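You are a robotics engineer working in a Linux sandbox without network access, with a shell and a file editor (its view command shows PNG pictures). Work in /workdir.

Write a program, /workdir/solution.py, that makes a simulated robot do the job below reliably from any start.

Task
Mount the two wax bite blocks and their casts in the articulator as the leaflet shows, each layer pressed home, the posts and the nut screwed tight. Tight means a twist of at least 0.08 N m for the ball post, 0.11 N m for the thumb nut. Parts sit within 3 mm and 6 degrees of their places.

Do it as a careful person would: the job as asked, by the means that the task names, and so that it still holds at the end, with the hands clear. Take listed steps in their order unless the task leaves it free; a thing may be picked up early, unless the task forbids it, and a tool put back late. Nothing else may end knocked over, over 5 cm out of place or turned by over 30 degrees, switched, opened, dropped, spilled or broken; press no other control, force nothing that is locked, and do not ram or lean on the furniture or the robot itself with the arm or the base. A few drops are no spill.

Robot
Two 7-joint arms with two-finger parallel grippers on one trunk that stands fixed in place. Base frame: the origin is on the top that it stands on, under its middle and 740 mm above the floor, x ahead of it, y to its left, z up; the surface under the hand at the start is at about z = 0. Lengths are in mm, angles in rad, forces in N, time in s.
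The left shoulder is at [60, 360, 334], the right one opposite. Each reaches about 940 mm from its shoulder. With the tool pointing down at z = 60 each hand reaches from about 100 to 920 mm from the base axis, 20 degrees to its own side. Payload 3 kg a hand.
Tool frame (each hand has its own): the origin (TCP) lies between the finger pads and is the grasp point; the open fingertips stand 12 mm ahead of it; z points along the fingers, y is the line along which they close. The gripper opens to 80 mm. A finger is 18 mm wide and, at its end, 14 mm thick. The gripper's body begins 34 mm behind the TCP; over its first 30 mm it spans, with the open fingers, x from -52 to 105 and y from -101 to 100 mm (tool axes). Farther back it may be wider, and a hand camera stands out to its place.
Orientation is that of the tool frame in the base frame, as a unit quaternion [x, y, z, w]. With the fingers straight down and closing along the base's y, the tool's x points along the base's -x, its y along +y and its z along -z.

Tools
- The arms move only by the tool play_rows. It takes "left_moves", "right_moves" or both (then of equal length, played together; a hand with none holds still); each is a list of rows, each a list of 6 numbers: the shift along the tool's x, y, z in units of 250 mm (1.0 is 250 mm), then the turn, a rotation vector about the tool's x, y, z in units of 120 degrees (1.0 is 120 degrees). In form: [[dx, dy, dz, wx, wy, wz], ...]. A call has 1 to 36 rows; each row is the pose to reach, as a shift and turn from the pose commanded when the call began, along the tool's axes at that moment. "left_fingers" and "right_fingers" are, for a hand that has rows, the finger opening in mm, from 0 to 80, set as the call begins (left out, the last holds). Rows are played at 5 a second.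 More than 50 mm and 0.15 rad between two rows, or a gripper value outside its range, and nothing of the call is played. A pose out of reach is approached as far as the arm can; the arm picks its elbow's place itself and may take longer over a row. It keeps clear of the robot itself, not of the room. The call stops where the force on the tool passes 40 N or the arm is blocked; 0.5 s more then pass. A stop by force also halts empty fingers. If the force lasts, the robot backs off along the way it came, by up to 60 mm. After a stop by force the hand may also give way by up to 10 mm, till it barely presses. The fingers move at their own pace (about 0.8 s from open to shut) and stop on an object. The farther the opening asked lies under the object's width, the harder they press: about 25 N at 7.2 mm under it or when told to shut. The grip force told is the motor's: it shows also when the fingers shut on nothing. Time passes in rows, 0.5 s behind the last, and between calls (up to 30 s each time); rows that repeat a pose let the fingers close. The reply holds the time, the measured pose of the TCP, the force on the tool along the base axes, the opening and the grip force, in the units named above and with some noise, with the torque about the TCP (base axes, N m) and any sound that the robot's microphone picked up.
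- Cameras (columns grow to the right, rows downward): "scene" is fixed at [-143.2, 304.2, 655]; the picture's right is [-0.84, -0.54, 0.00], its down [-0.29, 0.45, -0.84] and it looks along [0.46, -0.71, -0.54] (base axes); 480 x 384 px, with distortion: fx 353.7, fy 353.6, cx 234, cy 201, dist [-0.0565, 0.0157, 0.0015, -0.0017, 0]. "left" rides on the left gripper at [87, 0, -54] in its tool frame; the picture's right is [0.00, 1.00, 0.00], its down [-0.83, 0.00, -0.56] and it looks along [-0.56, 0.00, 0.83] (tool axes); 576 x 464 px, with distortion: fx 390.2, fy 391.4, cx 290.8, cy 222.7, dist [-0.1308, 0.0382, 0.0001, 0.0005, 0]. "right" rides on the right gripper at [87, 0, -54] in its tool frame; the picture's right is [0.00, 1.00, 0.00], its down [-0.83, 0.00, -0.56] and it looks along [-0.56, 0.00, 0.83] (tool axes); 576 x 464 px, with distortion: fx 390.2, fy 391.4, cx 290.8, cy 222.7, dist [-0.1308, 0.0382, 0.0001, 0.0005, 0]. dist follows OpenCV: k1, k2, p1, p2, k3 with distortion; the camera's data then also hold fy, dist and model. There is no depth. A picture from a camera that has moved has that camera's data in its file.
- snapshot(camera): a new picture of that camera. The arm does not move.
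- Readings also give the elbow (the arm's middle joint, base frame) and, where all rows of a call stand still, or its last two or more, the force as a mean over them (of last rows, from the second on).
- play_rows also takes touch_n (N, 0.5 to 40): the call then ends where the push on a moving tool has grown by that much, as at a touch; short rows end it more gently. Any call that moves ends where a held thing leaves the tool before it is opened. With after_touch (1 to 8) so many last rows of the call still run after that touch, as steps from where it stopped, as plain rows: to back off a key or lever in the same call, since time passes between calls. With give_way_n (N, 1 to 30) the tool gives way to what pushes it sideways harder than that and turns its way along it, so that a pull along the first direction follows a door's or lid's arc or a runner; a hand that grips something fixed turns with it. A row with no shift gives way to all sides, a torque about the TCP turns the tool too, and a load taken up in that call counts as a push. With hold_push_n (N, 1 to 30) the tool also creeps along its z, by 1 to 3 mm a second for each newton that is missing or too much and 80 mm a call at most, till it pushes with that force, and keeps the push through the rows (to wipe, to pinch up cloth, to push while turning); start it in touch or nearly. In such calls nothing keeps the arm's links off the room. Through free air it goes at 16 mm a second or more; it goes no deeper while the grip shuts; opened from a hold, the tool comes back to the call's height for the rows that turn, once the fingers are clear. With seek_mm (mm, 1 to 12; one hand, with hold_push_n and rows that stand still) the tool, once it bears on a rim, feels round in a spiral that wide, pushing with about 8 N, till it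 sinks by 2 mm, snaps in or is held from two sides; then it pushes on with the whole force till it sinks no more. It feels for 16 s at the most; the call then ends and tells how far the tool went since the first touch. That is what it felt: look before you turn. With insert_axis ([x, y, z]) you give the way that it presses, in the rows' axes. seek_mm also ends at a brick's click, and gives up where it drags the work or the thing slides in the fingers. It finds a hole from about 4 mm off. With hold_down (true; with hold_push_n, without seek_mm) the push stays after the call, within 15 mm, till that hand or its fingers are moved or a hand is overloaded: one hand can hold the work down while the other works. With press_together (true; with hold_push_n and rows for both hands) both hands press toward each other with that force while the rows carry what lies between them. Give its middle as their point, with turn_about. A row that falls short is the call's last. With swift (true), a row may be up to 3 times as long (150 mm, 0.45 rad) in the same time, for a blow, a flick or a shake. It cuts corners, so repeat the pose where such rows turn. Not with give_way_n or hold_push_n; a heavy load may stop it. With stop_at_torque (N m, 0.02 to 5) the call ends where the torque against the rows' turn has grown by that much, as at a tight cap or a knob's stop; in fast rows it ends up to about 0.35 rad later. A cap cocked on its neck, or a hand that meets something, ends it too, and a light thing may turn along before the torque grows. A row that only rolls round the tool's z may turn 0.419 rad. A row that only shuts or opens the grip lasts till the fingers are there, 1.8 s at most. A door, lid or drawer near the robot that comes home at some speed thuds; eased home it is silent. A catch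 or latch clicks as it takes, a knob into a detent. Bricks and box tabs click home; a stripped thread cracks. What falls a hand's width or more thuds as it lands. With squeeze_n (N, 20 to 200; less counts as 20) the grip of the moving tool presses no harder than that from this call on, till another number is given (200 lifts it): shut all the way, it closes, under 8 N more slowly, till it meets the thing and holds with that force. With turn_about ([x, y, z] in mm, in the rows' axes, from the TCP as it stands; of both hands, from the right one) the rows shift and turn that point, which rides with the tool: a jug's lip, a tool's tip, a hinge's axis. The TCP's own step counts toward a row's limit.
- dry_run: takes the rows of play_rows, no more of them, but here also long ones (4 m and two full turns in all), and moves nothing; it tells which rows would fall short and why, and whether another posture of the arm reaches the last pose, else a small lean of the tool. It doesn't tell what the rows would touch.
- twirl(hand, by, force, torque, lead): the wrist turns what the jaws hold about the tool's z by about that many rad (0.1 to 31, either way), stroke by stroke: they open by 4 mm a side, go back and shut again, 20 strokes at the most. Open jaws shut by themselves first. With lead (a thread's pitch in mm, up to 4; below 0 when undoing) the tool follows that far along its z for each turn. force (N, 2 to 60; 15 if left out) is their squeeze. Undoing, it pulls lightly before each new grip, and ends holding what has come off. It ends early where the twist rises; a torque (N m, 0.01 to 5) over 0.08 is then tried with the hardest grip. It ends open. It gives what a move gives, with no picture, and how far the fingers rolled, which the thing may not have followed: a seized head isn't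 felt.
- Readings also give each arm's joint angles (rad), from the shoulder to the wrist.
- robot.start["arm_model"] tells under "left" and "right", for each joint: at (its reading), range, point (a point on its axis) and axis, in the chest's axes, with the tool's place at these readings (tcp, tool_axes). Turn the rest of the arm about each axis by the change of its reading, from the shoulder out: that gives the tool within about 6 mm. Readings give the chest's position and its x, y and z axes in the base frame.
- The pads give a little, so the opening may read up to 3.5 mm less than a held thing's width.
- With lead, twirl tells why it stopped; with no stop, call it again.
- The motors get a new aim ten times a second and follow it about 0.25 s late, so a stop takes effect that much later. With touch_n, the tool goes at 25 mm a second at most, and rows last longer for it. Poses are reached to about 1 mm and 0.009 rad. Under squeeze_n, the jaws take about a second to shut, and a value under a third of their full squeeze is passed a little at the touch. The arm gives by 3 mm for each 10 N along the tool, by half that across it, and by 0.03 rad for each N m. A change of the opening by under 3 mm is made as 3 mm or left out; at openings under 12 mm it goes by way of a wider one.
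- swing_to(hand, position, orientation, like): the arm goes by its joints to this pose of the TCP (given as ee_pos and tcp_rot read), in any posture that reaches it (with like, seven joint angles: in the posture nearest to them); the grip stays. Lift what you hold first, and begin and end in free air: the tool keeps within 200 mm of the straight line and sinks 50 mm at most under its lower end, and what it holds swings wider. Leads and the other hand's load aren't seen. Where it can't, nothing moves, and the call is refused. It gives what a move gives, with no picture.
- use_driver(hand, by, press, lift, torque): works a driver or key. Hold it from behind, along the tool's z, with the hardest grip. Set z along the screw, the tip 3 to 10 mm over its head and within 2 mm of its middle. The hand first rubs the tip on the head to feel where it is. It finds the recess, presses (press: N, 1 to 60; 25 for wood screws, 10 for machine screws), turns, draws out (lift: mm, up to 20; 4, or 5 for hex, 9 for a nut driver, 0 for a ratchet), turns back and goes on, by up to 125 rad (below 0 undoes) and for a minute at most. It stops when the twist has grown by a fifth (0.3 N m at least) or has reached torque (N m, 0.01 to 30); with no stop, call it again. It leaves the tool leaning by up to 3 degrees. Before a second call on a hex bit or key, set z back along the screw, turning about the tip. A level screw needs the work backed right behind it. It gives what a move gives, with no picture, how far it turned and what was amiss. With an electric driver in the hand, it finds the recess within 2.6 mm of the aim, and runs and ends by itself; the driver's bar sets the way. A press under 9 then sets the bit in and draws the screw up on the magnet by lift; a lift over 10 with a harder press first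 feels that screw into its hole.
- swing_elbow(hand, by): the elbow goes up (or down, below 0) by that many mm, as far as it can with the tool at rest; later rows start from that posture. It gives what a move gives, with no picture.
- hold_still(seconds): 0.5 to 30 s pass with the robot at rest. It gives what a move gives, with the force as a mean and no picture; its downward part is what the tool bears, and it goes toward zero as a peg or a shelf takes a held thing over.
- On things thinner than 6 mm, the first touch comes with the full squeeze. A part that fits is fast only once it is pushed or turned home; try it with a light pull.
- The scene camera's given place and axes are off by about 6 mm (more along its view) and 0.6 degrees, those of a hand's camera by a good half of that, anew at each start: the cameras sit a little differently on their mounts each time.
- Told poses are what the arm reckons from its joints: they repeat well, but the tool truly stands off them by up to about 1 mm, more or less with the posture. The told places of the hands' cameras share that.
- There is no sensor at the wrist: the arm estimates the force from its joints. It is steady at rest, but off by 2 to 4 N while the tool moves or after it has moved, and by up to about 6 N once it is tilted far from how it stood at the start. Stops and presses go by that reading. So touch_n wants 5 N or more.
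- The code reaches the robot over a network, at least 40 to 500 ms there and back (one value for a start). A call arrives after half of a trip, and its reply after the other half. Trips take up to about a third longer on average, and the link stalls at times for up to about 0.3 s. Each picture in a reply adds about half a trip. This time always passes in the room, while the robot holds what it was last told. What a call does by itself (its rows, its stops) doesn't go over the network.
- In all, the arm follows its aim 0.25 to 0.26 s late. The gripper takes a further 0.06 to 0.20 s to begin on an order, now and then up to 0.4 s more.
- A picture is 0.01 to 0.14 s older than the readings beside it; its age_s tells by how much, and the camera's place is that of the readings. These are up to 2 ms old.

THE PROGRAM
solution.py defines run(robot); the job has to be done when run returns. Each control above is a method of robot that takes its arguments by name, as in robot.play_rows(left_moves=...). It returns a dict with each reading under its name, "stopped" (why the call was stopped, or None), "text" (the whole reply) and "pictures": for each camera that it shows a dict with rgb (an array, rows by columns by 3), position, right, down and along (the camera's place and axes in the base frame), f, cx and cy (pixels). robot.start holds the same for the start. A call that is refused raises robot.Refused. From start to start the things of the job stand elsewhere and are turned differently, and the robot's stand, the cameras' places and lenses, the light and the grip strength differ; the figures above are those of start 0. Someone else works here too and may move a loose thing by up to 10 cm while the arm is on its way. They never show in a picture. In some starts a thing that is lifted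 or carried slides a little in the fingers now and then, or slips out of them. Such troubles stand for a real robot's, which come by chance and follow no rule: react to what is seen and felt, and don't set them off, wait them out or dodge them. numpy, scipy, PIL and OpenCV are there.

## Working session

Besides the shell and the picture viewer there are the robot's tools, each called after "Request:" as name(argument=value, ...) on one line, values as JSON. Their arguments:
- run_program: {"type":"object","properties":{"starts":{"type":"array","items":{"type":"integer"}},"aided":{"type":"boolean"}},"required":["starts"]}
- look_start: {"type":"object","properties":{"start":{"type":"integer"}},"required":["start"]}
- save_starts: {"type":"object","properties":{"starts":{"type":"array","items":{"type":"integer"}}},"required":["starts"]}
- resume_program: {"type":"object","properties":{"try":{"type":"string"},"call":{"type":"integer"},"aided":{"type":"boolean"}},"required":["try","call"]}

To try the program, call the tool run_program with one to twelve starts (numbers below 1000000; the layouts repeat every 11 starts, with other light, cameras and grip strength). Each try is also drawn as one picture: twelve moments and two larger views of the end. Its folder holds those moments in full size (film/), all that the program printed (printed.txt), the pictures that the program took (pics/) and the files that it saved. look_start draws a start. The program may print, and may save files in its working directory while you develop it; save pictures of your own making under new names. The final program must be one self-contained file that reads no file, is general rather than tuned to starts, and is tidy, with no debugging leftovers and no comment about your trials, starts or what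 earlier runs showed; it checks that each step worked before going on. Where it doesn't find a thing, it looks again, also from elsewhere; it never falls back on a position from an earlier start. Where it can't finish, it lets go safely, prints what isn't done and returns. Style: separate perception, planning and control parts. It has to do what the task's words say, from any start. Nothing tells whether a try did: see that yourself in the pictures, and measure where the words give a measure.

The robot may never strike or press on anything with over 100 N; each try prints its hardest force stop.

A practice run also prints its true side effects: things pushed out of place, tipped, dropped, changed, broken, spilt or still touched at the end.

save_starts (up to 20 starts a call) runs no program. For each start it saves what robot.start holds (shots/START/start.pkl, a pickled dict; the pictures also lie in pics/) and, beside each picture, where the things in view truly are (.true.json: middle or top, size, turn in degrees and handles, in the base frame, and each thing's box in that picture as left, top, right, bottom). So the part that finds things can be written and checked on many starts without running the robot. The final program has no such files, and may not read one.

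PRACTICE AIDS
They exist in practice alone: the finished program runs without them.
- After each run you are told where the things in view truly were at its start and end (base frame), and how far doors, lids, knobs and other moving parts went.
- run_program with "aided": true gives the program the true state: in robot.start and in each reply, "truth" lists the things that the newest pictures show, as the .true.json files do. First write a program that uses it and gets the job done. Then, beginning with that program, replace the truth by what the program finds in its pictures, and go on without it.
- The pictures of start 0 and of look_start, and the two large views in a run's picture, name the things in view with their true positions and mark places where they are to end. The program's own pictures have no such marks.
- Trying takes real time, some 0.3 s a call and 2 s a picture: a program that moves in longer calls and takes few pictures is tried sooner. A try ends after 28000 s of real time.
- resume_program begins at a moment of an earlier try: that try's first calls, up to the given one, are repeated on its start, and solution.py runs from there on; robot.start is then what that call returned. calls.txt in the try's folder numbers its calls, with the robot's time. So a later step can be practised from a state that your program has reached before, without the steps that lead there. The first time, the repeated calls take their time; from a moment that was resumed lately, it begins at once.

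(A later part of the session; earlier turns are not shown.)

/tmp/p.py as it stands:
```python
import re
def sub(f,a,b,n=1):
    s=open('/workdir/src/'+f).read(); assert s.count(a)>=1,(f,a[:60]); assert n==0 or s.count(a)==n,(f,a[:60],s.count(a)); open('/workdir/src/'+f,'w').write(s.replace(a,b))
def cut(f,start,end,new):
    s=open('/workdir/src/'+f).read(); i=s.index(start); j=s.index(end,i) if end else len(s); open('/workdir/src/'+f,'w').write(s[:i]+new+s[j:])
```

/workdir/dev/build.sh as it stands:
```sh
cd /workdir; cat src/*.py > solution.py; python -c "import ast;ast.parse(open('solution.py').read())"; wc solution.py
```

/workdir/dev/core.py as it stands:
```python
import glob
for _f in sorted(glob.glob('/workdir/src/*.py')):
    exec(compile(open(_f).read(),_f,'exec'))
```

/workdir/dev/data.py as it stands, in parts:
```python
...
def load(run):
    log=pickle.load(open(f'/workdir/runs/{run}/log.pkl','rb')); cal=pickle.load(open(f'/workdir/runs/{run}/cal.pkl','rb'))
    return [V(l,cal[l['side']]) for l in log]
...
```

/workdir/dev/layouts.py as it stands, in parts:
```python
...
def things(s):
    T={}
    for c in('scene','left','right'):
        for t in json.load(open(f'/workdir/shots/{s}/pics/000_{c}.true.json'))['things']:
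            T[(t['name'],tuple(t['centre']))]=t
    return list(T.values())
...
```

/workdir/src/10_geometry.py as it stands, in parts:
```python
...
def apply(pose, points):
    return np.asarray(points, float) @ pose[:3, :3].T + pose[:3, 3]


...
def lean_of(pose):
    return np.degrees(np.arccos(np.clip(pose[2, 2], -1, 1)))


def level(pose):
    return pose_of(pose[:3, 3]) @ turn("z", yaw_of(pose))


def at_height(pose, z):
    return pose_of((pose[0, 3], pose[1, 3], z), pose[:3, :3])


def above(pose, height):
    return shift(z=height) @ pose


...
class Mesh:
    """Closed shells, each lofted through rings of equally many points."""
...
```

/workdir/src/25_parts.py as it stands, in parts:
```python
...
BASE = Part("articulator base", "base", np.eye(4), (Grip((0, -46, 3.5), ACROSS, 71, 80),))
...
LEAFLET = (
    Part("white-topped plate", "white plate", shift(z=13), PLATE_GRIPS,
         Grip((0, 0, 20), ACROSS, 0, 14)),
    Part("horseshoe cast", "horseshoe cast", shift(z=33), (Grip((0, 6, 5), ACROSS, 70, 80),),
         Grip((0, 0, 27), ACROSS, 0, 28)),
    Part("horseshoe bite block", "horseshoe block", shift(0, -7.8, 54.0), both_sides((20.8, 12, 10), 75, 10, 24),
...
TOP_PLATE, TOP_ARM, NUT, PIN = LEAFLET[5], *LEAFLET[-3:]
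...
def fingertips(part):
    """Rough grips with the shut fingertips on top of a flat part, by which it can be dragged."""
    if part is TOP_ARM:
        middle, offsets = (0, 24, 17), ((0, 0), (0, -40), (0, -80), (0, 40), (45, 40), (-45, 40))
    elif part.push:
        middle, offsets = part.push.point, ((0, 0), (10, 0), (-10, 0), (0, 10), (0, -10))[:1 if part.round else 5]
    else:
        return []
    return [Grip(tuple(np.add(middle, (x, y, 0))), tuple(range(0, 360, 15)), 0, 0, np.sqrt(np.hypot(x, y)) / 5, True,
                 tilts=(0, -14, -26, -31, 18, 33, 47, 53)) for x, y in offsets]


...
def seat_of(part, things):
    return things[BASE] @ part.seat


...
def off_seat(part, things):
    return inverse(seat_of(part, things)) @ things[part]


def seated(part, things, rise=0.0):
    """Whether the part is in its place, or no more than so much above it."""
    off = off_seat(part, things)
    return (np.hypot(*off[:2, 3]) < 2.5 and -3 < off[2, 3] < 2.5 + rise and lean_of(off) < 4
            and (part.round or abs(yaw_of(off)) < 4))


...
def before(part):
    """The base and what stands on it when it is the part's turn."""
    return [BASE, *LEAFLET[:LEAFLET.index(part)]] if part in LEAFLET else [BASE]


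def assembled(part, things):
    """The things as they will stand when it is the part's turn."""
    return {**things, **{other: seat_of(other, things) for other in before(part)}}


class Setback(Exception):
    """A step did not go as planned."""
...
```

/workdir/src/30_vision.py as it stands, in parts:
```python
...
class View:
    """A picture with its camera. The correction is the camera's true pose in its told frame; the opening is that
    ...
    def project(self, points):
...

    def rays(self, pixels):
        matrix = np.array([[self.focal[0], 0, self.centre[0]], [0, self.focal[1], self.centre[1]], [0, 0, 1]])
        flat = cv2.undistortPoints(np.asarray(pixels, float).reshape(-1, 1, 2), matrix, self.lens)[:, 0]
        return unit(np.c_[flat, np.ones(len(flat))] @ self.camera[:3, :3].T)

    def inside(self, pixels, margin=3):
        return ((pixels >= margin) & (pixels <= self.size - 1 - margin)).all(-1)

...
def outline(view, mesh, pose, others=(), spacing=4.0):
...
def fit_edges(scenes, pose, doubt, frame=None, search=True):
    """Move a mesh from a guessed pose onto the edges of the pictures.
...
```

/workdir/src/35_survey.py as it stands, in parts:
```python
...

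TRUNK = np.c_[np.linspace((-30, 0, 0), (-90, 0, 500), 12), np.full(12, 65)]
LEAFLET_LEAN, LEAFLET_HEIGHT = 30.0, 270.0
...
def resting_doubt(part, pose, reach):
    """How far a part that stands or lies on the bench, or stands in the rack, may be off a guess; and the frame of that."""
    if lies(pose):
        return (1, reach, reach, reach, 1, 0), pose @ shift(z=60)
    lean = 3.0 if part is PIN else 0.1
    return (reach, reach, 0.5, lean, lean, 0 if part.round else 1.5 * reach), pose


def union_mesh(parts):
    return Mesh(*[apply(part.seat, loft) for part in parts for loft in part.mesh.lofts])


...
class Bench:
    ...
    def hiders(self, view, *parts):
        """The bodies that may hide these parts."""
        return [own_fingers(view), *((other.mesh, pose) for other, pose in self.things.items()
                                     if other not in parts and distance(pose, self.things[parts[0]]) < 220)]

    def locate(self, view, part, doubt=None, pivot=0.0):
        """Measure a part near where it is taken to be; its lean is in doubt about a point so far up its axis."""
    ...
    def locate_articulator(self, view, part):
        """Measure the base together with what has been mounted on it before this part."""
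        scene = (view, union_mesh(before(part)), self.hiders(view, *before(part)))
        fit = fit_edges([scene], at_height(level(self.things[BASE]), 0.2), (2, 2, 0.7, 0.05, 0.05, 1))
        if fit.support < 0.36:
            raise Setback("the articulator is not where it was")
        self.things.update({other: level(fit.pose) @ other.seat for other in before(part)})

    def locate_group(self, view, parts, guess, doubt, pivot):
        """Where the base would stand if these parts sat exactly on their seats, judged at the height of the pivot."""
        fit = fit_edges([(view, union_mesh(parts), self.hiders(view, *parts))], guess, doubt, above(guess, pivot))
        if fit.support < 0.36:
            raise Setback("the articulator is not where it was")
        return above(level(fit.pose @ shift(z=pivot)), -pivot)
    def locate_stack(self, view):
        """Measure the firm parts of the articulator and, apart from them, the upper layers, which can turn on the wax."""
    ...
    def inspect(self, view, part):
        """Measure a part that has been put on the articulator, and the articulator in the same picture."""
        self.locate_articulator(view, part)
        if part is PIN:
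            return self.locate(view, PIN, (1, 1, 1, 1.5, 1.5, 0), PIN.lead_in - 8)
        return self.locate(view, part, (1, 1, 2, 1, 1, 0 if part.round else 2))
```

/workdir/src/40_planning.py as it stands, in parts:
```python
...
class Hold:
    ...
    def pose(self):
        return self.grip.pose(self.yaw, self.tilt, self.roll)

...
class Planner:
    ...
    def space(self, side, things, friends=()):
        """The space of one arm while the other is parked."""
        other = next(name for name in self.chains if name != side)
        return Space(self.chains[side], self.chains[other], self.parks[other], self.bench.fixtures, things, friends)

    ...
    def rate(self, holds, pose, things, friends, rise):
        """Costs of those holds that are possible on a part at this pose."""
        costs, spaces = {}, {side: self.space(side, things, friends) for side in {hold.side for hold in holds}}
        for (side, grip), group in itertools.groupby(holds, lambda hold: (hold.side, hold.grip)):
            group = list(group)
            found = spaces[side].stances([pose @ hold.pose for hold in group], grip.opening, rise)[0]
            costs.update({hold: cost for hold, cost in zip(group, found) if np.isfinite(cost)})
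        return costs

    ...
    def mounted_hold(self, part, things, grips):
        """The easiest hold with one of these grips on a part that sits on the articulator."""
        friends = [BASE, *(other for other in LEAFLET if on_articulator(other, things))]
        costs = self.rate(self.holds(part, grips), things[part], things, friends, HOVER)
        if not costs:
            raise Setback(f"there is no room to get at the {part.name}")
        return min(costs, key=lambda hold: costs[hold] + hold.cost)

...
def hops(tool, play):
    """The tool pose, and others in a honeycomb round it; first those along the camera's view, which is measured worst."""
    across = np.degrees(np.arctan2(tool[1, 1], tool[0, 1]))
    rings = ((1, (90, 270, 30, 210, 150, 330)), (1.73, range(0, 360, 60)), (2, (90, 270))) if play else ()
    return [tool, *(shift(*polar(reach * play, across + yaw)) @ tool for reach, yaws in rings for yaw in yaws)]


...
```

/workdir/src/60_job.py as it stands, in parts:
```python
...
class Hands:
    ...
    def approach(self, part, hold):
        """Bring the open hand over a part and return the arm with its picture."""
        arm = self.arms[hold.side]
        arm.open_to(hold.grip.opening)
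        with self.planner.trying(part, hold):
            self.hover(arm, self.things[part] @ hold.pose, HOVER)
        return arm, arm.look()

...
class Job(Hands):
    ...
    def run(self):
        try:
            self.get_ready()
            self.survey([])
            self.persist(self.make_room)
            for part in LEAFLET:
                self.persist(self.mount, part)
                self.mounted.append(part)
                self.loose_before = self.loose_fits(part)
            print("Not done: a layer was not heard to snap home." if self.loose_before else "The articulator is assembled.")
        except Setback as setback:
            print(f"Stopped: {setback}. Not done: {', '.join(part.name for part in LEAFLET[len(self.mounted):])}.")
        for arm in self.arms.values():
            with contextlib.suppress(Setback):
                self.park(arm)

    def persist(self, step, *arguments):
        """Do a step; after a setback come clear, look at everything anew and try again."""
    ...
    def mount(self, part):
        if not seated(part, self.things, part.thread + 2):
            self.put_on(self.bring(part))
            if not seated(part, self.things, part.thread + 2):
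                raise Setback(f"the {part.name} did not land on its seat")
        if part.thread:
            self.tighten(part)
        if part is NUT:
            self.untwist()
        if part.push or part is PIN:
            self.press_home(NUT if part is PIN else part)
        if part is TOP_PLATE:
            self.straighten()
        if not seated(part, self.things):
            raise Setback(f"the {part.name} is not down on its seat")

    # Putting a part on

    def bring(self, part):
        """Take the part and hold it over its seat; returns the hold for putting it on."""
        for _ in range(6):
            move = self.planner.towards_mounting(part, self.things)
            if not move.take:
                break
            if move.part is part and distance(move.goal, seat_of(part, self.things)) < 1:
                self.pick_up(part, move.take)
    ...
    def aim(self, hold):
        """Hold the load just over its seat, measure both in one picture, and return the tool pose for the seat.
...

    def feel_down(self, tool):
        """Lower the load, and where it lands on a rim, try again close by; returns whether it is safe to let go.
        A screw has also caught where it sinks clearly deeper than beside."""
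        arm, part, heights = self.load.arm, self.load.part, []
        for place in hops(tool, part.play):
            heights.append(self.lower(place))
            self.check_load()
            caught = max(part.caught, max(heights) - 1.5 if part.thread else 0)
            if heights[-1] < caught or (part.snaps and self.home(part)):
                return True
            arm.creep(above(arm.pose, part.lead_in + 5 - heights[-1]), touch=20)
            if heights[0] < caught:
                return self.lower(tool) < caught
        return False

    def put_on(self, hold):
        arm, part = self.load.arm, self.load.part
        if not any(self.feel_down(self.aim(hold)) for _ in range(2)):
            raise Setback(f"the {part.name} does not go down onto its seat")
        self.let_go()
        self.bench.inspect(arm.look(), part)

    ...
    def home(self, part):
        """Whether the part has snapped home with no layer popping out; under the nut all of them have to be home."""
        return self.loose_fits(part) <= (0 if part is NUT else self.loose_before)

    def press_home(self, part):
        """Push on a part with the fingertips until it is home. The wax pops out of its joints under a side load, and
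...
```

```bash
cd /workdir; for d in runs/092_* runs/097_*; do awk '/===== incisal pin/{f=1} f&&/put_on/{g++; printf "%s %s %s: ", substr(FILENAME,15,3), $6,$7} f&&g==1&&/fit (measure_held|locate )/&&!h{sub(/.*fit /,""); gsub(/measure_held|locate/,""); gsub(/  +/," "); printf "%s;", $0} f&&g==1&&/press over/&&!h{h=1; print ""; exit}' $d/trace.txt; done | cut -c1-220; grep -n -A22 "put_on.*w14" runs/097_start118/trace.txt | head -30 | cut -c1-200
```

```text
102 y200 t-7:  s=0.74 n=198 d=[ 1.4 0.9 -1. -0.2 -0.1 0. ]; s=0.80 n=199 d=[ 0. -0. -0. -0.1 -0.2 0. ]; s=0.88 n=429 d=[-0.5 0.1 -0.1 -0.1 -0.1 0. ];
104 y200 t-7:  s=0.74 n=187 d=[ 1.5 0.1 -0.9 -0.2 0. -0. ]; s=0.77 n=185 d=[-0.1 -0.2 0.1 -0.2 -0.1 0. ]; s=0.85 n=418 d=[-0.2 0.1 -0.1 0. -0. -0.1];
105 y200 t-20:  s=0.80 n=239 d=[ 0.4 -0.3 -1.3 0.2 0.1 0. ]; s=0.80 n=238 d=[ 0. 0. -0. 0. 0. -0.]; s=0.91 n=359 d=[-0.1 0.1 -0. -0. -0. 0. ];
106 y50 t0:  s=0.78 n=188 d=[ 1.9 0.7 -1.7 0.5 0. 0. ]; s=0.79 n=190 d=[ 0.8 -0.1 -0.4 -0.1 -0. -0. ]; s=0.77 n=427 d=[-0.6 0.2 -0. 0. -0. 0.2];
107 y60 t18:  s=0.82 n=148 d=[-1.1 0.3 0.3 0.4 0.1 -0. ]; s=0.83 n=148 d=[-0.4 0. 0.2 -0.1 0.1 0. ]; s=0.81 n=317 d=[ 0.5 0.2 -0. -0. -0. 0.4];
108 y200 t-7:  s=0.73 n=197 d=[ 1.7 0.1 -1.2 0.2 -0.1 -0. ]; s=0.75 n=196 d=[ 0.1 0. -0. -0.1 -0.2 0. ]; s=0.87 n=435 d=[ 0.3 -0.1 0. 0.1 0. -0. ];
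109 y290 t0:  s=0.61 n=182 d=[ 1.8 0.3 -1.2 -0.1 -0. -0. ]; s=0.63 n=184 d=[ 2.1 0.3 -5.3 -0.1 -0.1 -0. ]; s=0.47 n=192 d=[-0.5 0.9 -2.6 0.1 -0.4 0. ]; s=0.40 n=183 d=[ 1.5 0.2 1.1 -0.2 0.2 0. ]; s=0.40 n=187 d=[ 0.8 0.2
103 y70 t18:  s=0.80 n=147 d=[-0.3 0.3 0.6 0.1 -0. -0. ]; s=0.78 n=147 d=[-0.1 0.1 0. 0.1 0. -0. ]; s=0.84 n=328 d=[ 0.3 0.3 -0. -0. -0. 0.2];
110 y70 t18:  s=0.88 n=139 d=[-1.3 0.2 0.4 0.6 0.1 -0. ]; s=0.86 n=139 d=[-0.2 0. 0.1 -0. 0.1 -0. ]; s=0.79 n=294 d=[ 0.4 0.2 -0. 0. 0. -0.1];
111 y20 t-7:  s=0.76 n=194 d=[ 1.9 -0.4 -1.6 -0. -0. -0. ]; s=0.81 n=195 d=[ 0.5 0.1 -0.4 0.1 -0. -0. ]; s=0.89 n=476 d=[ 0.6 -0.1 -0.1 -0.1 0. -0.2];
112 y10 t-7:  s=0.85 n=199 d=[ 0.9 0.4 -0.4 0.1 -0.2 -0. ]; s=0.80 n=197 d=[ 0.8 0. -0.6 0.2 -0.1 -0. ]; s=0.88 n=494 d=[ 0.3 0.1 -0.1 -0.1 0.1 0.1];
113 y200 t-7:  s=0.76 n=194 d=[ 1.9 -0. -1.4 -0.5 -0.1 -0. ]; s=0.79 n=195 d=[ 0.6 -0.1 -0.5 -0.1 -0.1 -0. ]; s=0.89 n=421 d=[ 0.3 0.2 -0. -0. -0. -0. ];
114 y80 t18:  s=0.90 n=150 d=[-1.4 0.1 0.4 0.1 0.5 0. ]; s=0.85 n=151 d=[ 0. 0. -0. 0. 0.1 0. ]; s=0.83 n=238 d=[0. 0. 0.1 0.1 0. 0.3];
115 y200 t-7:  s=0.77 n=194 d=[0.3 0.5 0.7 0.2 0.1 0. ]; s=0.79 n=189 d=[-0.8 -0.2 0.5 -0.2 0.1 0. ]; s=0.89 n=430 d=[ 0.3 -0.1 0. 0.1 0. 0.1];
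118 y240 t-14:  s=0.84 n=212 d=[ 2.7 0. -1.1 -0.3 -0. 0. ]; s=0.76 n=217 d=[ 0.8 -0.1 -0.6 -0.1 0. 0. ]; s=0.72 n=175 d=[ 1.1 -0.2 -0. 0. 0. -0.7];
369:[723 1886s] put_on r w14 y240 t-14 r0
370-[724 1886s]      fit measure_held s=0.84 n=212 d=[ 2.7  0.  -1.1 -0.3 -0.   0. ]
371-[726 1889s]      fit measure_held s=0.76 n=217 d=[ 0.8 -0.1 -0.6 -0.1  0.   0. ]
372-[726 1889s]      fit locate_articulator s=0.79 n=366 d=[-1.  -1.2  0.1  0.1  0.1  0.6]
373-[726 1889s]      fit locate s=0.72 n=175 d=[ 1.1 -0.2 -0.   0.   0.  -0.7]
374-[731 1897s]    ! heard: pop, pop, pop
375-[733 1900s]    press over floor 8.5:1(2) 6.8:0(2) 6.5:1(2) 5.8:5(2)
376-[734 1901s] lower [ 331.1 -473.2  153.7  149.   167.3] -> 108.50
377-[743 1914s]    ! heard: snap, snap
378-[745 1916s]    press over floor 8.0:-1(2) 7.1:0(2) 5.8:4(0) 4.9:4(2) 2.4:-0(2) 1.5:0(2) 0.5:1(2) -0.7:0(2)
379-[746 1923s]    ! stopped in row 30 (right hand): the force on the tool changed by as much as was asked; the commanded pose now lies on the row's line, as far along as the tool got
380-[756 1936s]    press over floor 8.1:0(1) 6.8:0(2) 5.6:-1(2) 4.7:-2(1) 3.9:-1(1) 2.1:3(1) 1.6:2(3) 0.0:2(3) -1.1:4(2)
381-[757 1938s]    ! heard: pop, snap
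382-[763 1946s]    press over floor 5.9:1(2) 5.1:1(3) 4.0:2(1) 2.4:-1(3) 0.7:-0(3) -0.8:-0(2)
383-[764 1947s] lower [ 334.2 -474.7  153.7  149.   167.3] -> -3.80
384-[765 1950s]    ! heard: snap, pop
385-[767 1953s]      fit locate_articulator s=0.72 n=676 d=[ 0.2  0.5  0.8  0.1  0.  -0.4]
386-[767 1953s]      fit locate s=0.35 n=83 d=[ 1.  -3.4 -1.5  0.1 -3.4 -0. ]
387-[767 1953s] SETBACK the incisal pin is not where it was
388-[767 1953s] come_clear
389-[768 1957s] survey (white-topped plate, horseshoe cast, horseshoe bite block, palate bite block, keyed cast, blue-topped plate, first ball post, second ball post, incisal table, top arm, thumb nut
390-[784 1982s] ===== incisal pin
391-[784 1982s] towards_mounting incisal pin . -> <incisal pin 3.1 r w14a y0 t-50 r0 > r w14a y190 t-50 r0 @[ 335.3 -474.    26.4  -87.4    0. ]>
--
403:[819 2093s] put_on r w14a y200 t-44 r0
404-[820 2093s]      fit measure_held s=0.82 n=282 d=[ 1.2  0.1 -1.4  1.6  0.1  0. ]
405-[822 2096s]      fit measure_held s=0.86 n=281 d=[ 0.7  0.  -0.5  0.1  0.   0. ]
406-[833 2112s]    press over floor 7.3:0(1) 6.2:2(1) 5.3:2(1) 4.2:0(1) 2.4:0(1) 1.4:1(1) 0.3:2(1) -0.5:1(1)
407-[834 2120s]    ! stopped in row 34 (right hand): the force on the tool changed by as much as was asked; the commanded pose now lies on the row's line, as far along as the tool got
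408-[839 2126s]    press over floor 8.4:0(2) 7.5:2(2) 6.7:4(2) 5.5:5(2)
```

```bash
cd /workdir; for d in runs/092_* runs/097_*; do awk '/===== incisal pin/{f=1} f&&/put_on/{g++; if(g==1) printf "%s %s %s: ", substr(FILENAME,15,3), $6,$7} f&&g==1&&/press over/{sub(/.*floor/,""); printf "%s |", $0} f&&g==1&&/heard/{printf " %s", $5} f&&g==1&&/ lower /{print " ->",$NF; exit}' $d/trace.txt; done | cut -c1-220; grep -n "def hops" -A8 src/*.py
```

```text
102 y200 t-7:  8.0:0(0) 6.2:0(0) 5.3:-0(0) 4.3:-0(0) 3.2:-0(0) 2.1:-1(0) 0.8:-1(1) -0.3:-0(1) | pop 5.3:0(0) 4.3:-0(0) 3.0:0(0) 2.8:2(0) 2.7:5(1) | -> -0.34
104 y200 t-7:  7.8:-0(0) 6.6:-0(1) 5.8:0(1) 4.7:0(1) 2.4:1(0) 1.2:1(0) 0.2:2(1) -1.0:2(1) | pop 5.9:0(1) 5.0:-0(1) 3.8:-0(1) 3.3:2(1) 3.1:5(2) | -> 0.11
105 y200 t-20:  7.6:0(1) 6.6:0(0) 5.3:0(1) 4.1:1(1) 3.1:0(1) 1.9:0(2) 0.7:0(2) -0.4:-0(2) | 5.9:-0(1) 4.9:-0(1) 3.7:-1(1) 2.8:1(1) 2.8:5(1) | -> -0.19
106 y50 t0:  7.8:0(1) 6.9:1(1) 5.7:1(1) 4.8:1(1) 3.4:1(1) 2.2:0(1) 1.0:0(1) -0.1:0(2) | 5.5:-1(1) 4.1:-1(0) 3.2:0(1) 3.1:2(1) 3.1:4(1) 3.1:6(2) | -> 0.13
107 y60 t18:  7.7:-0(1) 6.9:-0(1) 5.8:0(1) 4.7:-0(1) 2.9:0(0) 1.8:0(1) 0.6:-0(1) -0.6:-1(1) | 5.9:-1(1) 4.9:-2(1) 3.9:-1(1) 2.7:-1(1) 1.6:-1(2) 1.5:2(1) 1.7:5(1) | -> -1.32
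108 y200 t-7:  7.9:0(0) 7.0:1(0) 5.8:1(0) 4.7:1(0) 3.5:1(1) 1.9:0(1) 0.8:0(0) -0.7:1(1) | pop 6.0:0(0) 4.8:1(1) 3.9:2(1) 3.9:3(1) 3.9:8(1) | -> 0.88
109 y290 t0:  7.8:0(1) 6.1:-0(2) 5.1:-0(2) 4.2:0(2) 2.8:-0(2) 1.8:0(3) 0.3:1(3) -0.9:1(2) | 5.8:-0(0) 4.6:-0(1) 3.6:-0(0) 3.3:2(1) 3.3:5(1) | -> 0.26
103 y70 t18:  7.8:1(1) 6.9:1(1) 5.7:1(0) 4.5:1(1) 3.6:1(1) 2.5:1(2) 1.2:0(1) 0.0:0(2) -1.6:1(2) | 6.4:0(0) 5.2:-0(1) 3.6:0(2) 2.6:-1(1) 2.6:4(4) 2.5:6(2) | -> -0.48
110 y70 t18:  7.9:-0(0) 6.8:-1(2) 5.8:-0(0) 4.5:0(1) 2.7:-0(1) 1.7:-0(1) 0.7:-1(2) -0.4:0(0) | pop 6.0:0(1) 4.7:1(1) 3.6:1(1) 2.1:0(2) 2.1:3(1) 2.1:6(1) | -> -0.94
111 y20 t-7:  7.7:-0(0) 6.7:0(1) 5.7:0(1) 4.7:-1(2) 3.4:-1(1) 2.5:-0(2) 0.8:-2(1) -0.3:-1(1) | 5.5:-0(1) 4.2:-1(2) 3.4:1(2) 3.4:3(2) 3.4:8(1) | -> 0.39
112 y10 t-7:  8.1:-0(1) 7.0:-0(1) 5.9:-0(2) 4.8:0(2) 3.3:0(2) 2.0:0(3) 1.0:-0(2) -0.1:-1(3) | pop 5.4:0(2) 4.4:1(1) 3.5:1(1) 3.5:3(2) 3.4:7(2) | -> 0.40
113 y200 t-7:  7.7:0(1) 6.6:-0(1) 5.4:0(1) 4.5:0(1) 3.1:0(2) 1.8:0(2) 0.7:0(2) -0.7:1(3) | pop 5.5:-0(1) 4.6:-0(1) 3.5:-0(1) 3.5:2(1) 3.5:5(1) | -> 0.45
114 y80 t18:  8.1:-1(1) 6.9:0(1) 5.9:-1(1) 4.9:0(2) 3.7:2(1) 2.7:0(1) 1.1:0(1) -0.2:-0(2) | 6.3:0(1) 5.2:1(1) 4.2:0(1) 2.9:1(1) 2.3:5(1) | -> -0.70
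115 y200 t-7:  8.0:-0(1) 6.8:-1(1) 5.4:0(1) 4.3:0(1) 3.3:0(1) 2.1:0(2) 0.5:0(2) -0.7:-0(2) | 5.9:1(0) 4.9:1(1) 3.6:1(2) 2.9:2(0) 2.9:6(3) | -> -0.09
118 y240 t-14:  pop, 8.5:1(2) 6.8:0(2) 6.5:1(2) 5.8:5(2) | -> 108.50
src/40_planning.py:456:def hops(tool, play):
src/40_planning.py-457-    """The tool pose, and others in a honeycomb round it; first those along the camera's view, which is measured worst."""
src/40_planning.py-458-    across = np.degrees(np.arctan2(tool[1, 1], tool[0, 1]))
src/40_planning.py-459-    rings = ((1, (90, 270, 30, 210, 150, 330)), (1.73, range(0, 360, 60)), (2, (90, 270))) if play else ()
src/40_planning.py-460-    return [tool, *(shift(*polar(reach * play, across + yaw)) @ tool for reach, yaws in rings for yaw in yaws)]
src/40_planning.py-461-
src/40_planning.py-462-
src/40_planning.py-463-def approach_height(part):
src/40_planning.py-464-    """From how high above its seat a part has to come straight down."""
```

```bash
cd /workdir; cat > /tmp/v.py <<'EOF'
import sys,pickle; sys.path.insert(0,'/workdir/dev')
from core import *
L=pickle.load(open(f'/workdir/runs/097_start118/log.pkl','rb'))
e=[e for e in L if e['n']==726][0]; v=View(e['pic'],e['cor'],e['w']); S=3
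im=cv2.resize(e['pic']['rgb'],None,fx=S,fy=S,interpolation=cv2.INTER_CUBIC)
for k,(who,lofts,p0,p,s,h) in enumerate(e['fits']):
    if k==1: continue
    line=outline(v,Mesh(*lofts),p)
    for u in v.project(apply(p,line.points)): cv2.circle(im,tuple(int((x+.5)*S) for x in u),1,[(255,0,0),(0,255,0),(0,0,255)][k],-1)
cv2.imwrite('/tmp/v.png',im[:1000,400:1400,::-1])
EOF
python3 /tmp/v.py
```

```text
(no output)
```

View /tmp/v.png

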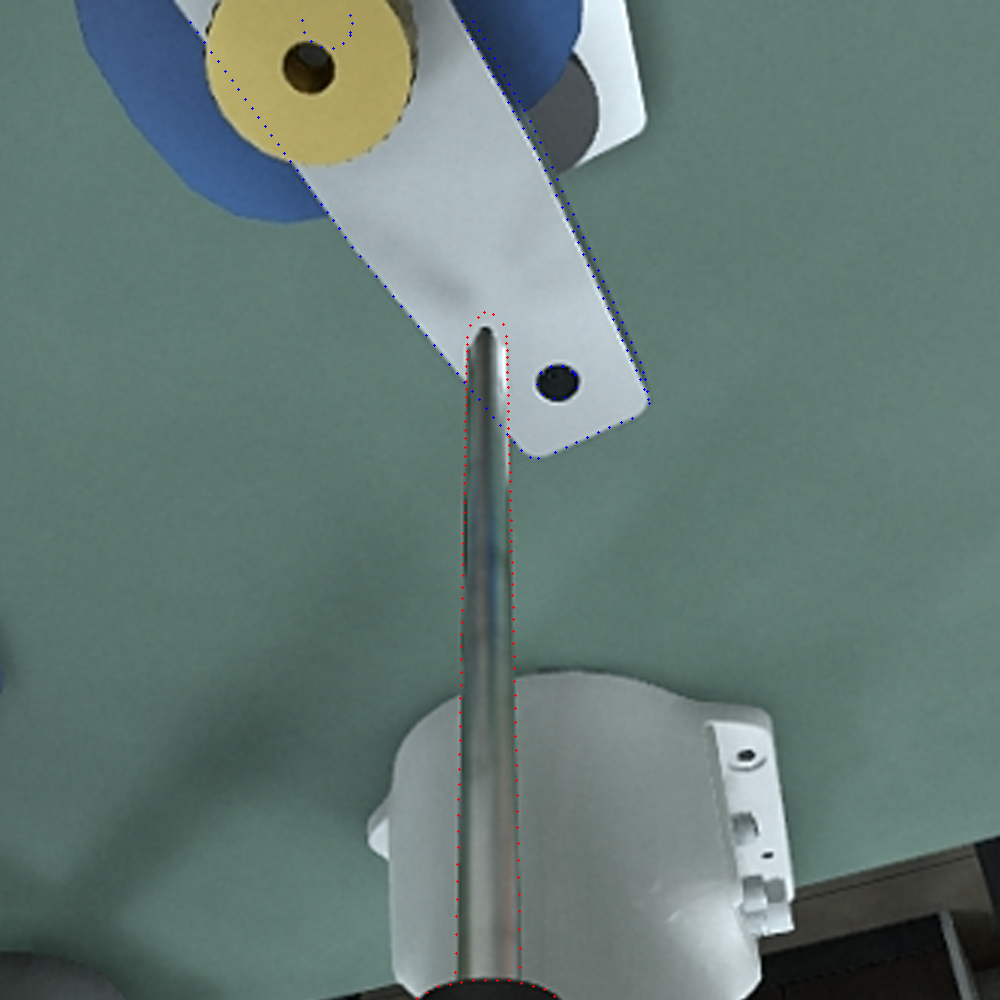

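```bash
cd /workdir; cat > /tmp/e.py <<'EOF'
exec(open('/tmp/p.py').read())
cut('30_vision.py','    def rays(self, pixels):','    def inside(self','')
# survey
sub('35_survey.py','''    lean = 3.0 if part is PIN else 0.1
''','''    lean = 3.0 if part is PIN and pose[2, 3] < PIN.seat[2, 3] / 2 else 0.1
''')
sub('35_survey.py','''TRUNK = np.c_[''','''FEWEST_EDGE_POINTS = 100
TRUNK = np.c_[''')
sub('35_survey.py','''        """Measure the base together with what has been mounted on it before this part."""
        scene = (view, union_mesh(before(part)), self.hiders(view, *before(part)))
        fit = fit_edges([scene], at_height(level(self.things[BASE]), 0.2), (2, 2, 0.7, 0.05, 0.05, 1))
        if fit.support < 0.36:
            raise Setback("the articulator is not where it was")
        self.things.update({other: level(fit.pose) @ other.seat for other in before(part)})

    def locate_group(self, view, parts, guess, doubt, pivot):
        """Where the base would stand if these parts sat exactly on their seats, judged at the height of the pivot."""
        fit = fit_edges([(view, union_mesh(parts), self.hiders(view, *parts))], guess, doubt, above(guess, pivot))
        if fit.support < 0.36:
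''','''        """Measure the base together with what has been mounted on it before this part."""
        base = self.locate_group(view, before(part), at_height(level(self.things[BASE]), 0.2), (2, 2, 0.7, 0.05, 0.05, 1), 0)
        self.things.update({other: base @ other.seat for other in before(part)})

    def locate_group(self, view, parts, guess, doubt, pivot):
        """Where the base would stand if these parts sat exactly on their seats, judged at the height of the pivot.
        If too little of them is in view to tell, the guess stands."""
        fit = fit_edges([(view, union_mesh(parts), self.hiders(view, *parts))], guess, doubt, above(guess, pivot))
        if fit.count < FEWEST_EDGE_POINTS:
            return guess
        if fit.support < 0.36:
''')
sub('35_survey.py','''            return self.locate(view, PIN, (1, 1, 1, 1.5, 1.5, 0), PIN.lead_in - 8)
''','''            self.things[PIN] = seat_of(PIN, self.things)
            return self.locate(view, PIN, (1.2, 1.2, 1, 0.1, 0.1, 0))
''')
sub('25_parts.py','''    """Whether the part is in its place, or no more than so much above it."""
    off = off_seat(part, things)
    return (np.hypot(*off[:2, 3]) < 2.5 and -3 < off[2, 3] < 2.5 + rise and lean_of(off) < 4
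''','''    """Whether the part is in its place, or no more than so much above it. Of the pin only the head shows, which tells
    less exactly where it is than the hole that guides it."""
    off, margin = off_seat(part, things), 4.0 if part is PIN else 2.5
    return (np.hypot(*off[:2, 3]) < margin and -margin - 0.5 < off[2, 3] < margin + rise and lean_of(off) < 4
''')
sub('40_planning.py','''        """Costs of those holds that are possible on a part at this pose."""
        costs, spaces = {}, {side: self.space(side, things, friends) for side in {hold.side for hold in holds}}
''','''        """Costs of those holds that are possible on a part at this pose. From straight behind, the mounted top arm hides
        the articulator from the camera."""
        costs, spaces = {}, {side: self.space(side, things, friends) for side in {hold.side for hold in holds}}
        blind = 3.0 * ({BASE, TOP_ARM} <= set(friends))
''')
sub('40_planning.py','''costs.update({hold: cost for hold, cost in zip(group, found) if np.isfinite(cost)})''',
'''costs.update({hold: cost + blind * (abs(hold.yaw - 270) < 25)
                          for hold, cost in zip(group, found) if np.isfinite(cost)})''')
sub('60_job.py','''            print("Not done: a layer was not heard to snap home." if self.loose_before else "The articulator is assembled.")
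        except Setback as setback:
            print(f"Stopped: {setback}. Not done: {', '.join(part.name for part in LEAFLET[len(self.mounted):])}.")
''','''            if not self.persist(self.stack_in_place):
                self.persist(self.mount, NUT)
            self.persist(self.press_home, NUT)
            print("The articulator is assembled." if self.home(NUT) else "Not done: a layer was not heard to snap home.")
        except Setback as setback:
            undone = ", ".join(part.name for part in LEAFLET[len(self.mounted):])
            print(f"Stopped: {setback}. Not done: {undone or 'pressing the layers home at the end'}.")
''')
sub('60_job.py','''        if part.push or part is PIN:
            self.press_home(NUT if part is PIN else part)
''','''        if part.push:
            self.press_home(part)
''')
sub('60_job.py','''    # Putting a part on
''','''    def stack_in_place(self):
        """Look whether the upper layers have stayed in their place while the pin went in."""
        _, view = self.approach(NUT, self.planner.mounted_hold(NUT, self.things, [NUT.push]))
        self.bench.locate_stack(view)
        return seated(TOP_PLATE, self.things)

    # Putting a part on
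''')
sub('60_job.py','''    def feel_down(self, tool):''','''    def feel_down(self, tool, play):''')
sub('60_job.py','''in hops(tool, part.play):''','''in hops(tool, play):''')
sub('60_job.py','''        arm, part = self.load.arm, self.load.part
        if not any(self.feel_down(self.aim(hold)) for _ in range(2)):
''','''        """The pin swings in the fingers when it misses its hole, so it is aimed anew before it is tried close by."""
        arm, part = self.load.arm, self.load.part
        plays = (0, 0, part.play) if part is PIN else (part.play, part.play)
        if not any(self.feel_down(self.aim(hold), play) for play in plays):
''')
EOF
python3 /tmp/e.py && sed -n 120,190p src/30_vision.py; grep -n "pivot" src/35_survey.py
```

```text
    count: int = 0
    spread: np.ndarray = field(default_factory=lambda: np.full(6, np.inf))


def fit_edges(scenes, pose, doubt, frame=None, search=True):
    """Move a mesh from a guessed pose onto the edges of the pictures.

    A scene is (view, mesh, bodies that may hide it). Doubt is the standard deviation of the guess for
    three shifts and three turns in the given frame, by default the mesh's own.
    """
    frame = pose if frame is None else frame
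    local, doubt = inverse(frame) @ pose, np.maximum(np.asarray(doubt, float), 1e-4)

    def measure(step, reach, spacing):
        moved, slopes, profiles = frame @ nudge(step) @ local, [], []
        for view, mesh, others in scenes:
            line = outline(view, mesh, moved, others, spacing)
            if len(line.points):
                poses = [frame @ nudge(step + 0.01 * way) @ local for way in np.eye(6)]
                moves = np.stack([view.project(apply(p, line.points)) - line.pixels for p in poses], 1) / 0.01
                slopes.append((moves * line.normals[:, None]).sum(-1) * doubt)
                span = reach or int(np.clip(2.5 * np.linalg.norm(slopes[-1], axis=1).max(), 8, 60))
                profiles.append(edge_profiles(view, line.pixels, line.normals, span))
        if sum(map(len, slopes)) < 12:
            return None, None
        width = max(profile.shape[1] for profile in profiles)
        return np.vstack(slopes), np.vstack([np.pad(p, ((0, 0), ((width - p.shape[1]) // 2,) * 2)) for p in profiles])

    step = np.zeros(6)
    for stage, widths in enumerate(((3.0, 2.0, 1.5), (1.5, 1.0, 1.0), (1.0, 0.8, 0.8))):
        if stage == 0 and search:
            slopes, profiles = measure(step, None, 6.0)
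            if slopes is None:
                return Fit(pose)
            step = doubt * search_edges(slopes, edge_peaks(profiles)[1])
        slopes, profiles = measure(step, 9, 3.0)
        if slopes is None:
            return Fit(pose)
        change, support, covariance = settle_edges(slopes, *edge_peaks(profiles), step / doubt, widths)
        step = step + doubt * change
    return Fit(rigid(frame @ nudge(step) @ local), support, len(slopes), doubt * np.sqrt(np.diag(covariance)))


def search_edges(slopes, weights):
    """The step, in units of doubt, that brings most outline points onto edges; found by a narrowing random search."""
    random, middle, rows = np.random.default_rng(0), weights.shape[1] // 2, np.arange(len(weights))
    best, sway = np.zeros((1, 6)), np.median(np.linalg.norm(slopes, axis=1))
    for scale, tries in ((1.2, 4000), (0.35, 60), (0.12, 60), (0.05, 60)):
        blur = float(np.clip(0.3 * scale * sway, 1.0, 4.0))
        merit = np.minimum(gaussian_filter1d(weights ** 2, blur, axis=1, mode="constant") * blur * 2.5, 1.0)
        steps = np.vstack([best, (best[:, None] + scale * random.standard_normal((len(best), tries, 6))).reshape(-1, 6)])
        columns = np.clip(np.rint(steps @ slopes.T).astype(int) + middle, 0, 2 * middle)
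        score = merit[rows, columns].mean(1) - 0.004 * (steps ** 2).sum(1)
        best = steps[np.argsort(-score)[:30]]
    return best[0]


def settle_edges(slopes, offsets, weights, start, widths):
    """Least squares with soft matches between outline points and edges, in units of doubt."""
    change = np.zeros(6)
    for width in np.repeat(widths, 3):
        match = weights * np.exp(-0.5 * ((offsets - (slopes @ change)[:, None]) / width) ** 2)
        found = match.sum(1)
        target = (match * offsets).sum(1) / np.maximum(found, 1e-9)
        trust = found / (found + 0.25) / max(1.0, len(slopes) / 60) / (0.6 * width) ** 2
        normal = slopes.T @ (slopes * trust[:, None]) + np.eye(6)
        change = np.linalg.solve(normal, slopes.T @ (trust * target) - start)
    near = np.abs(offsets - (slopes @ change)[:, None]) < 1.5
    return change, float((weights * near).max(1).mean()), np.linalg.inv(normal)
192:    def locate(self, view, part, doubt=None, pivot=0.0):
195:        doubt, frame = (doubt, guess @ shift(z=pivot)) if doubt else resting_doubt(part, guess, 2.5)
215:    def locate_group(self, view, parts, guess, doubt, pivot):
216:        """Where the base would stand if these parts sat exactly on their seats, judged at the height of the pivot.
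218:        fit = fit_edges([(view, union_mesh(parts), self.hiders(view, *parts))], guess, doubt, above(guess, pivot))
223:        return above(level(fit.pose @ shift(z=pivot)), -pivot)
```

```bash
cd /workdir; sh dev/build.sh; cat > /tmp/unused.py <<'EOF'
import ast,re,collections
s=open('/workdir/solution.py').read(); t=ast.parse(s)
names=set()
for n in ast.walk(t):
    if isinstance(n,(ast.FunctionDef,ast.ClassDef)): names.add(n.name)
    if isinstance(n,ast.Name) and isinstance(n.ctx,ast.Store): names.add(n.id)
    if isinstance(n,ast.Attribute) and isinstance(n.ctx,ast.Store): names.add(n.attr)
    if isinstance(n,ast.arg): names.add(n.arg)
    if isinstance(n,(ast.Import,ast.ImportFrom)): names|={(a.asname or a.name) for a in n.names}
used=collections.Counter()
for n in ast.walk(t):
    if isinstance(n,ast.Name) and isinstance(n.ctx,ast.Load): used[n.id]+=1
    if isinstance(n,ast.Attribute) and isinstance(n.ctx,ast.Load): used[n.attr]+=1
print('unused',sorted(n for n in names if not used[n]))
print('long',[i+1 for i,l in enumerate(s.splitlines()) if len(l)>130])
EOF
python3 /tmp/unused.py; grep -n "spread\|covariance" src/*.py dev/rig.py; grep -n "\.torque" src/*.py
```

```text
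  2156  12785 108707 solution.py
unused ['_', 'spread']
long []
src/10_geometry.py:194:    """Small balls spread over the surface of a mesh, its corners included."""
src/30_vision.py:121:    spread: np.ndarray = field(default_factory=lambda: np.full(6, np.inf))
src/30_vision.py:158:        change, support, covariance = settle_edges(slopes, *edge_peaks(profiles), step / doubt, widths)
src/30_vision.py:160:    return Fit(rigid(frame @ nudge(step) @ local), support, len(slopes), doubt * np.sqrt(np.diag(covariance)))
src/40_planning.py:424:                           for part in LEAFLET if part.torque] for base in bases])
src/50_control.py:21:        self.force, self.torque = np.array(reply[f"{side}_ft_force"]), np.array(reply[f"{side}_torque"])
src/60_job.py:439:            if arm.twirl(stroke, 20, part.torque):
```

```bash
cd /workdir; cat > /tmp/e.py <<'EOF'
exec(open('/tmp/p.py').read())
sub('30_vision.py','''    spread: np.ndarray = field(default_factory=lambda: np.full(6, np.inf))
''','')
sub('30_vision.py','change, support, covariance = ','change, support = ')
sub('30_vision.py',', len(slopes), doubt * np.sqrt(np.diag(covariance)))',', len(slopes))')
sub('30_vision.py','.max(1).mean()), np.linalg.inv(normal)','.max(1).mean())')
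sub('50_control.py','''self.force, self.torque = np.array(reply[f"{side}_ft_force"]), np.array(reply[f"{side}_torque"])''','''self.force = np.array(reply[f"{side}_ft_force"])''')
EOF
python3 /tmp/e.py; sh dev/build.sh; python3 /tmp/unused.py; grep -n "field" src/*.py
```

```text
  2155  12772 108511 solution.py
unused ['_', 'field']
long []
src/10_geometry.py:11:from dataclasses import dataclass, field, replace
```

```bash
cd /workdir; sed -i 's/import dataclass, field, replace/import dataclass, replace/' src/10_geometry.py; sh dev/build.sh; cp dev/stub.py solution.py; python3 -c "
import os; os.chdir('/tmp')
import sys; sys.path.insert(0,'/workdir/dev'); import rig; print('ok')"; df -h /workdir | tail -1
```

```text
  2155  12771 108504 solution.py
ok
/dev/vda        252G  3.5G   78G   5% /
```

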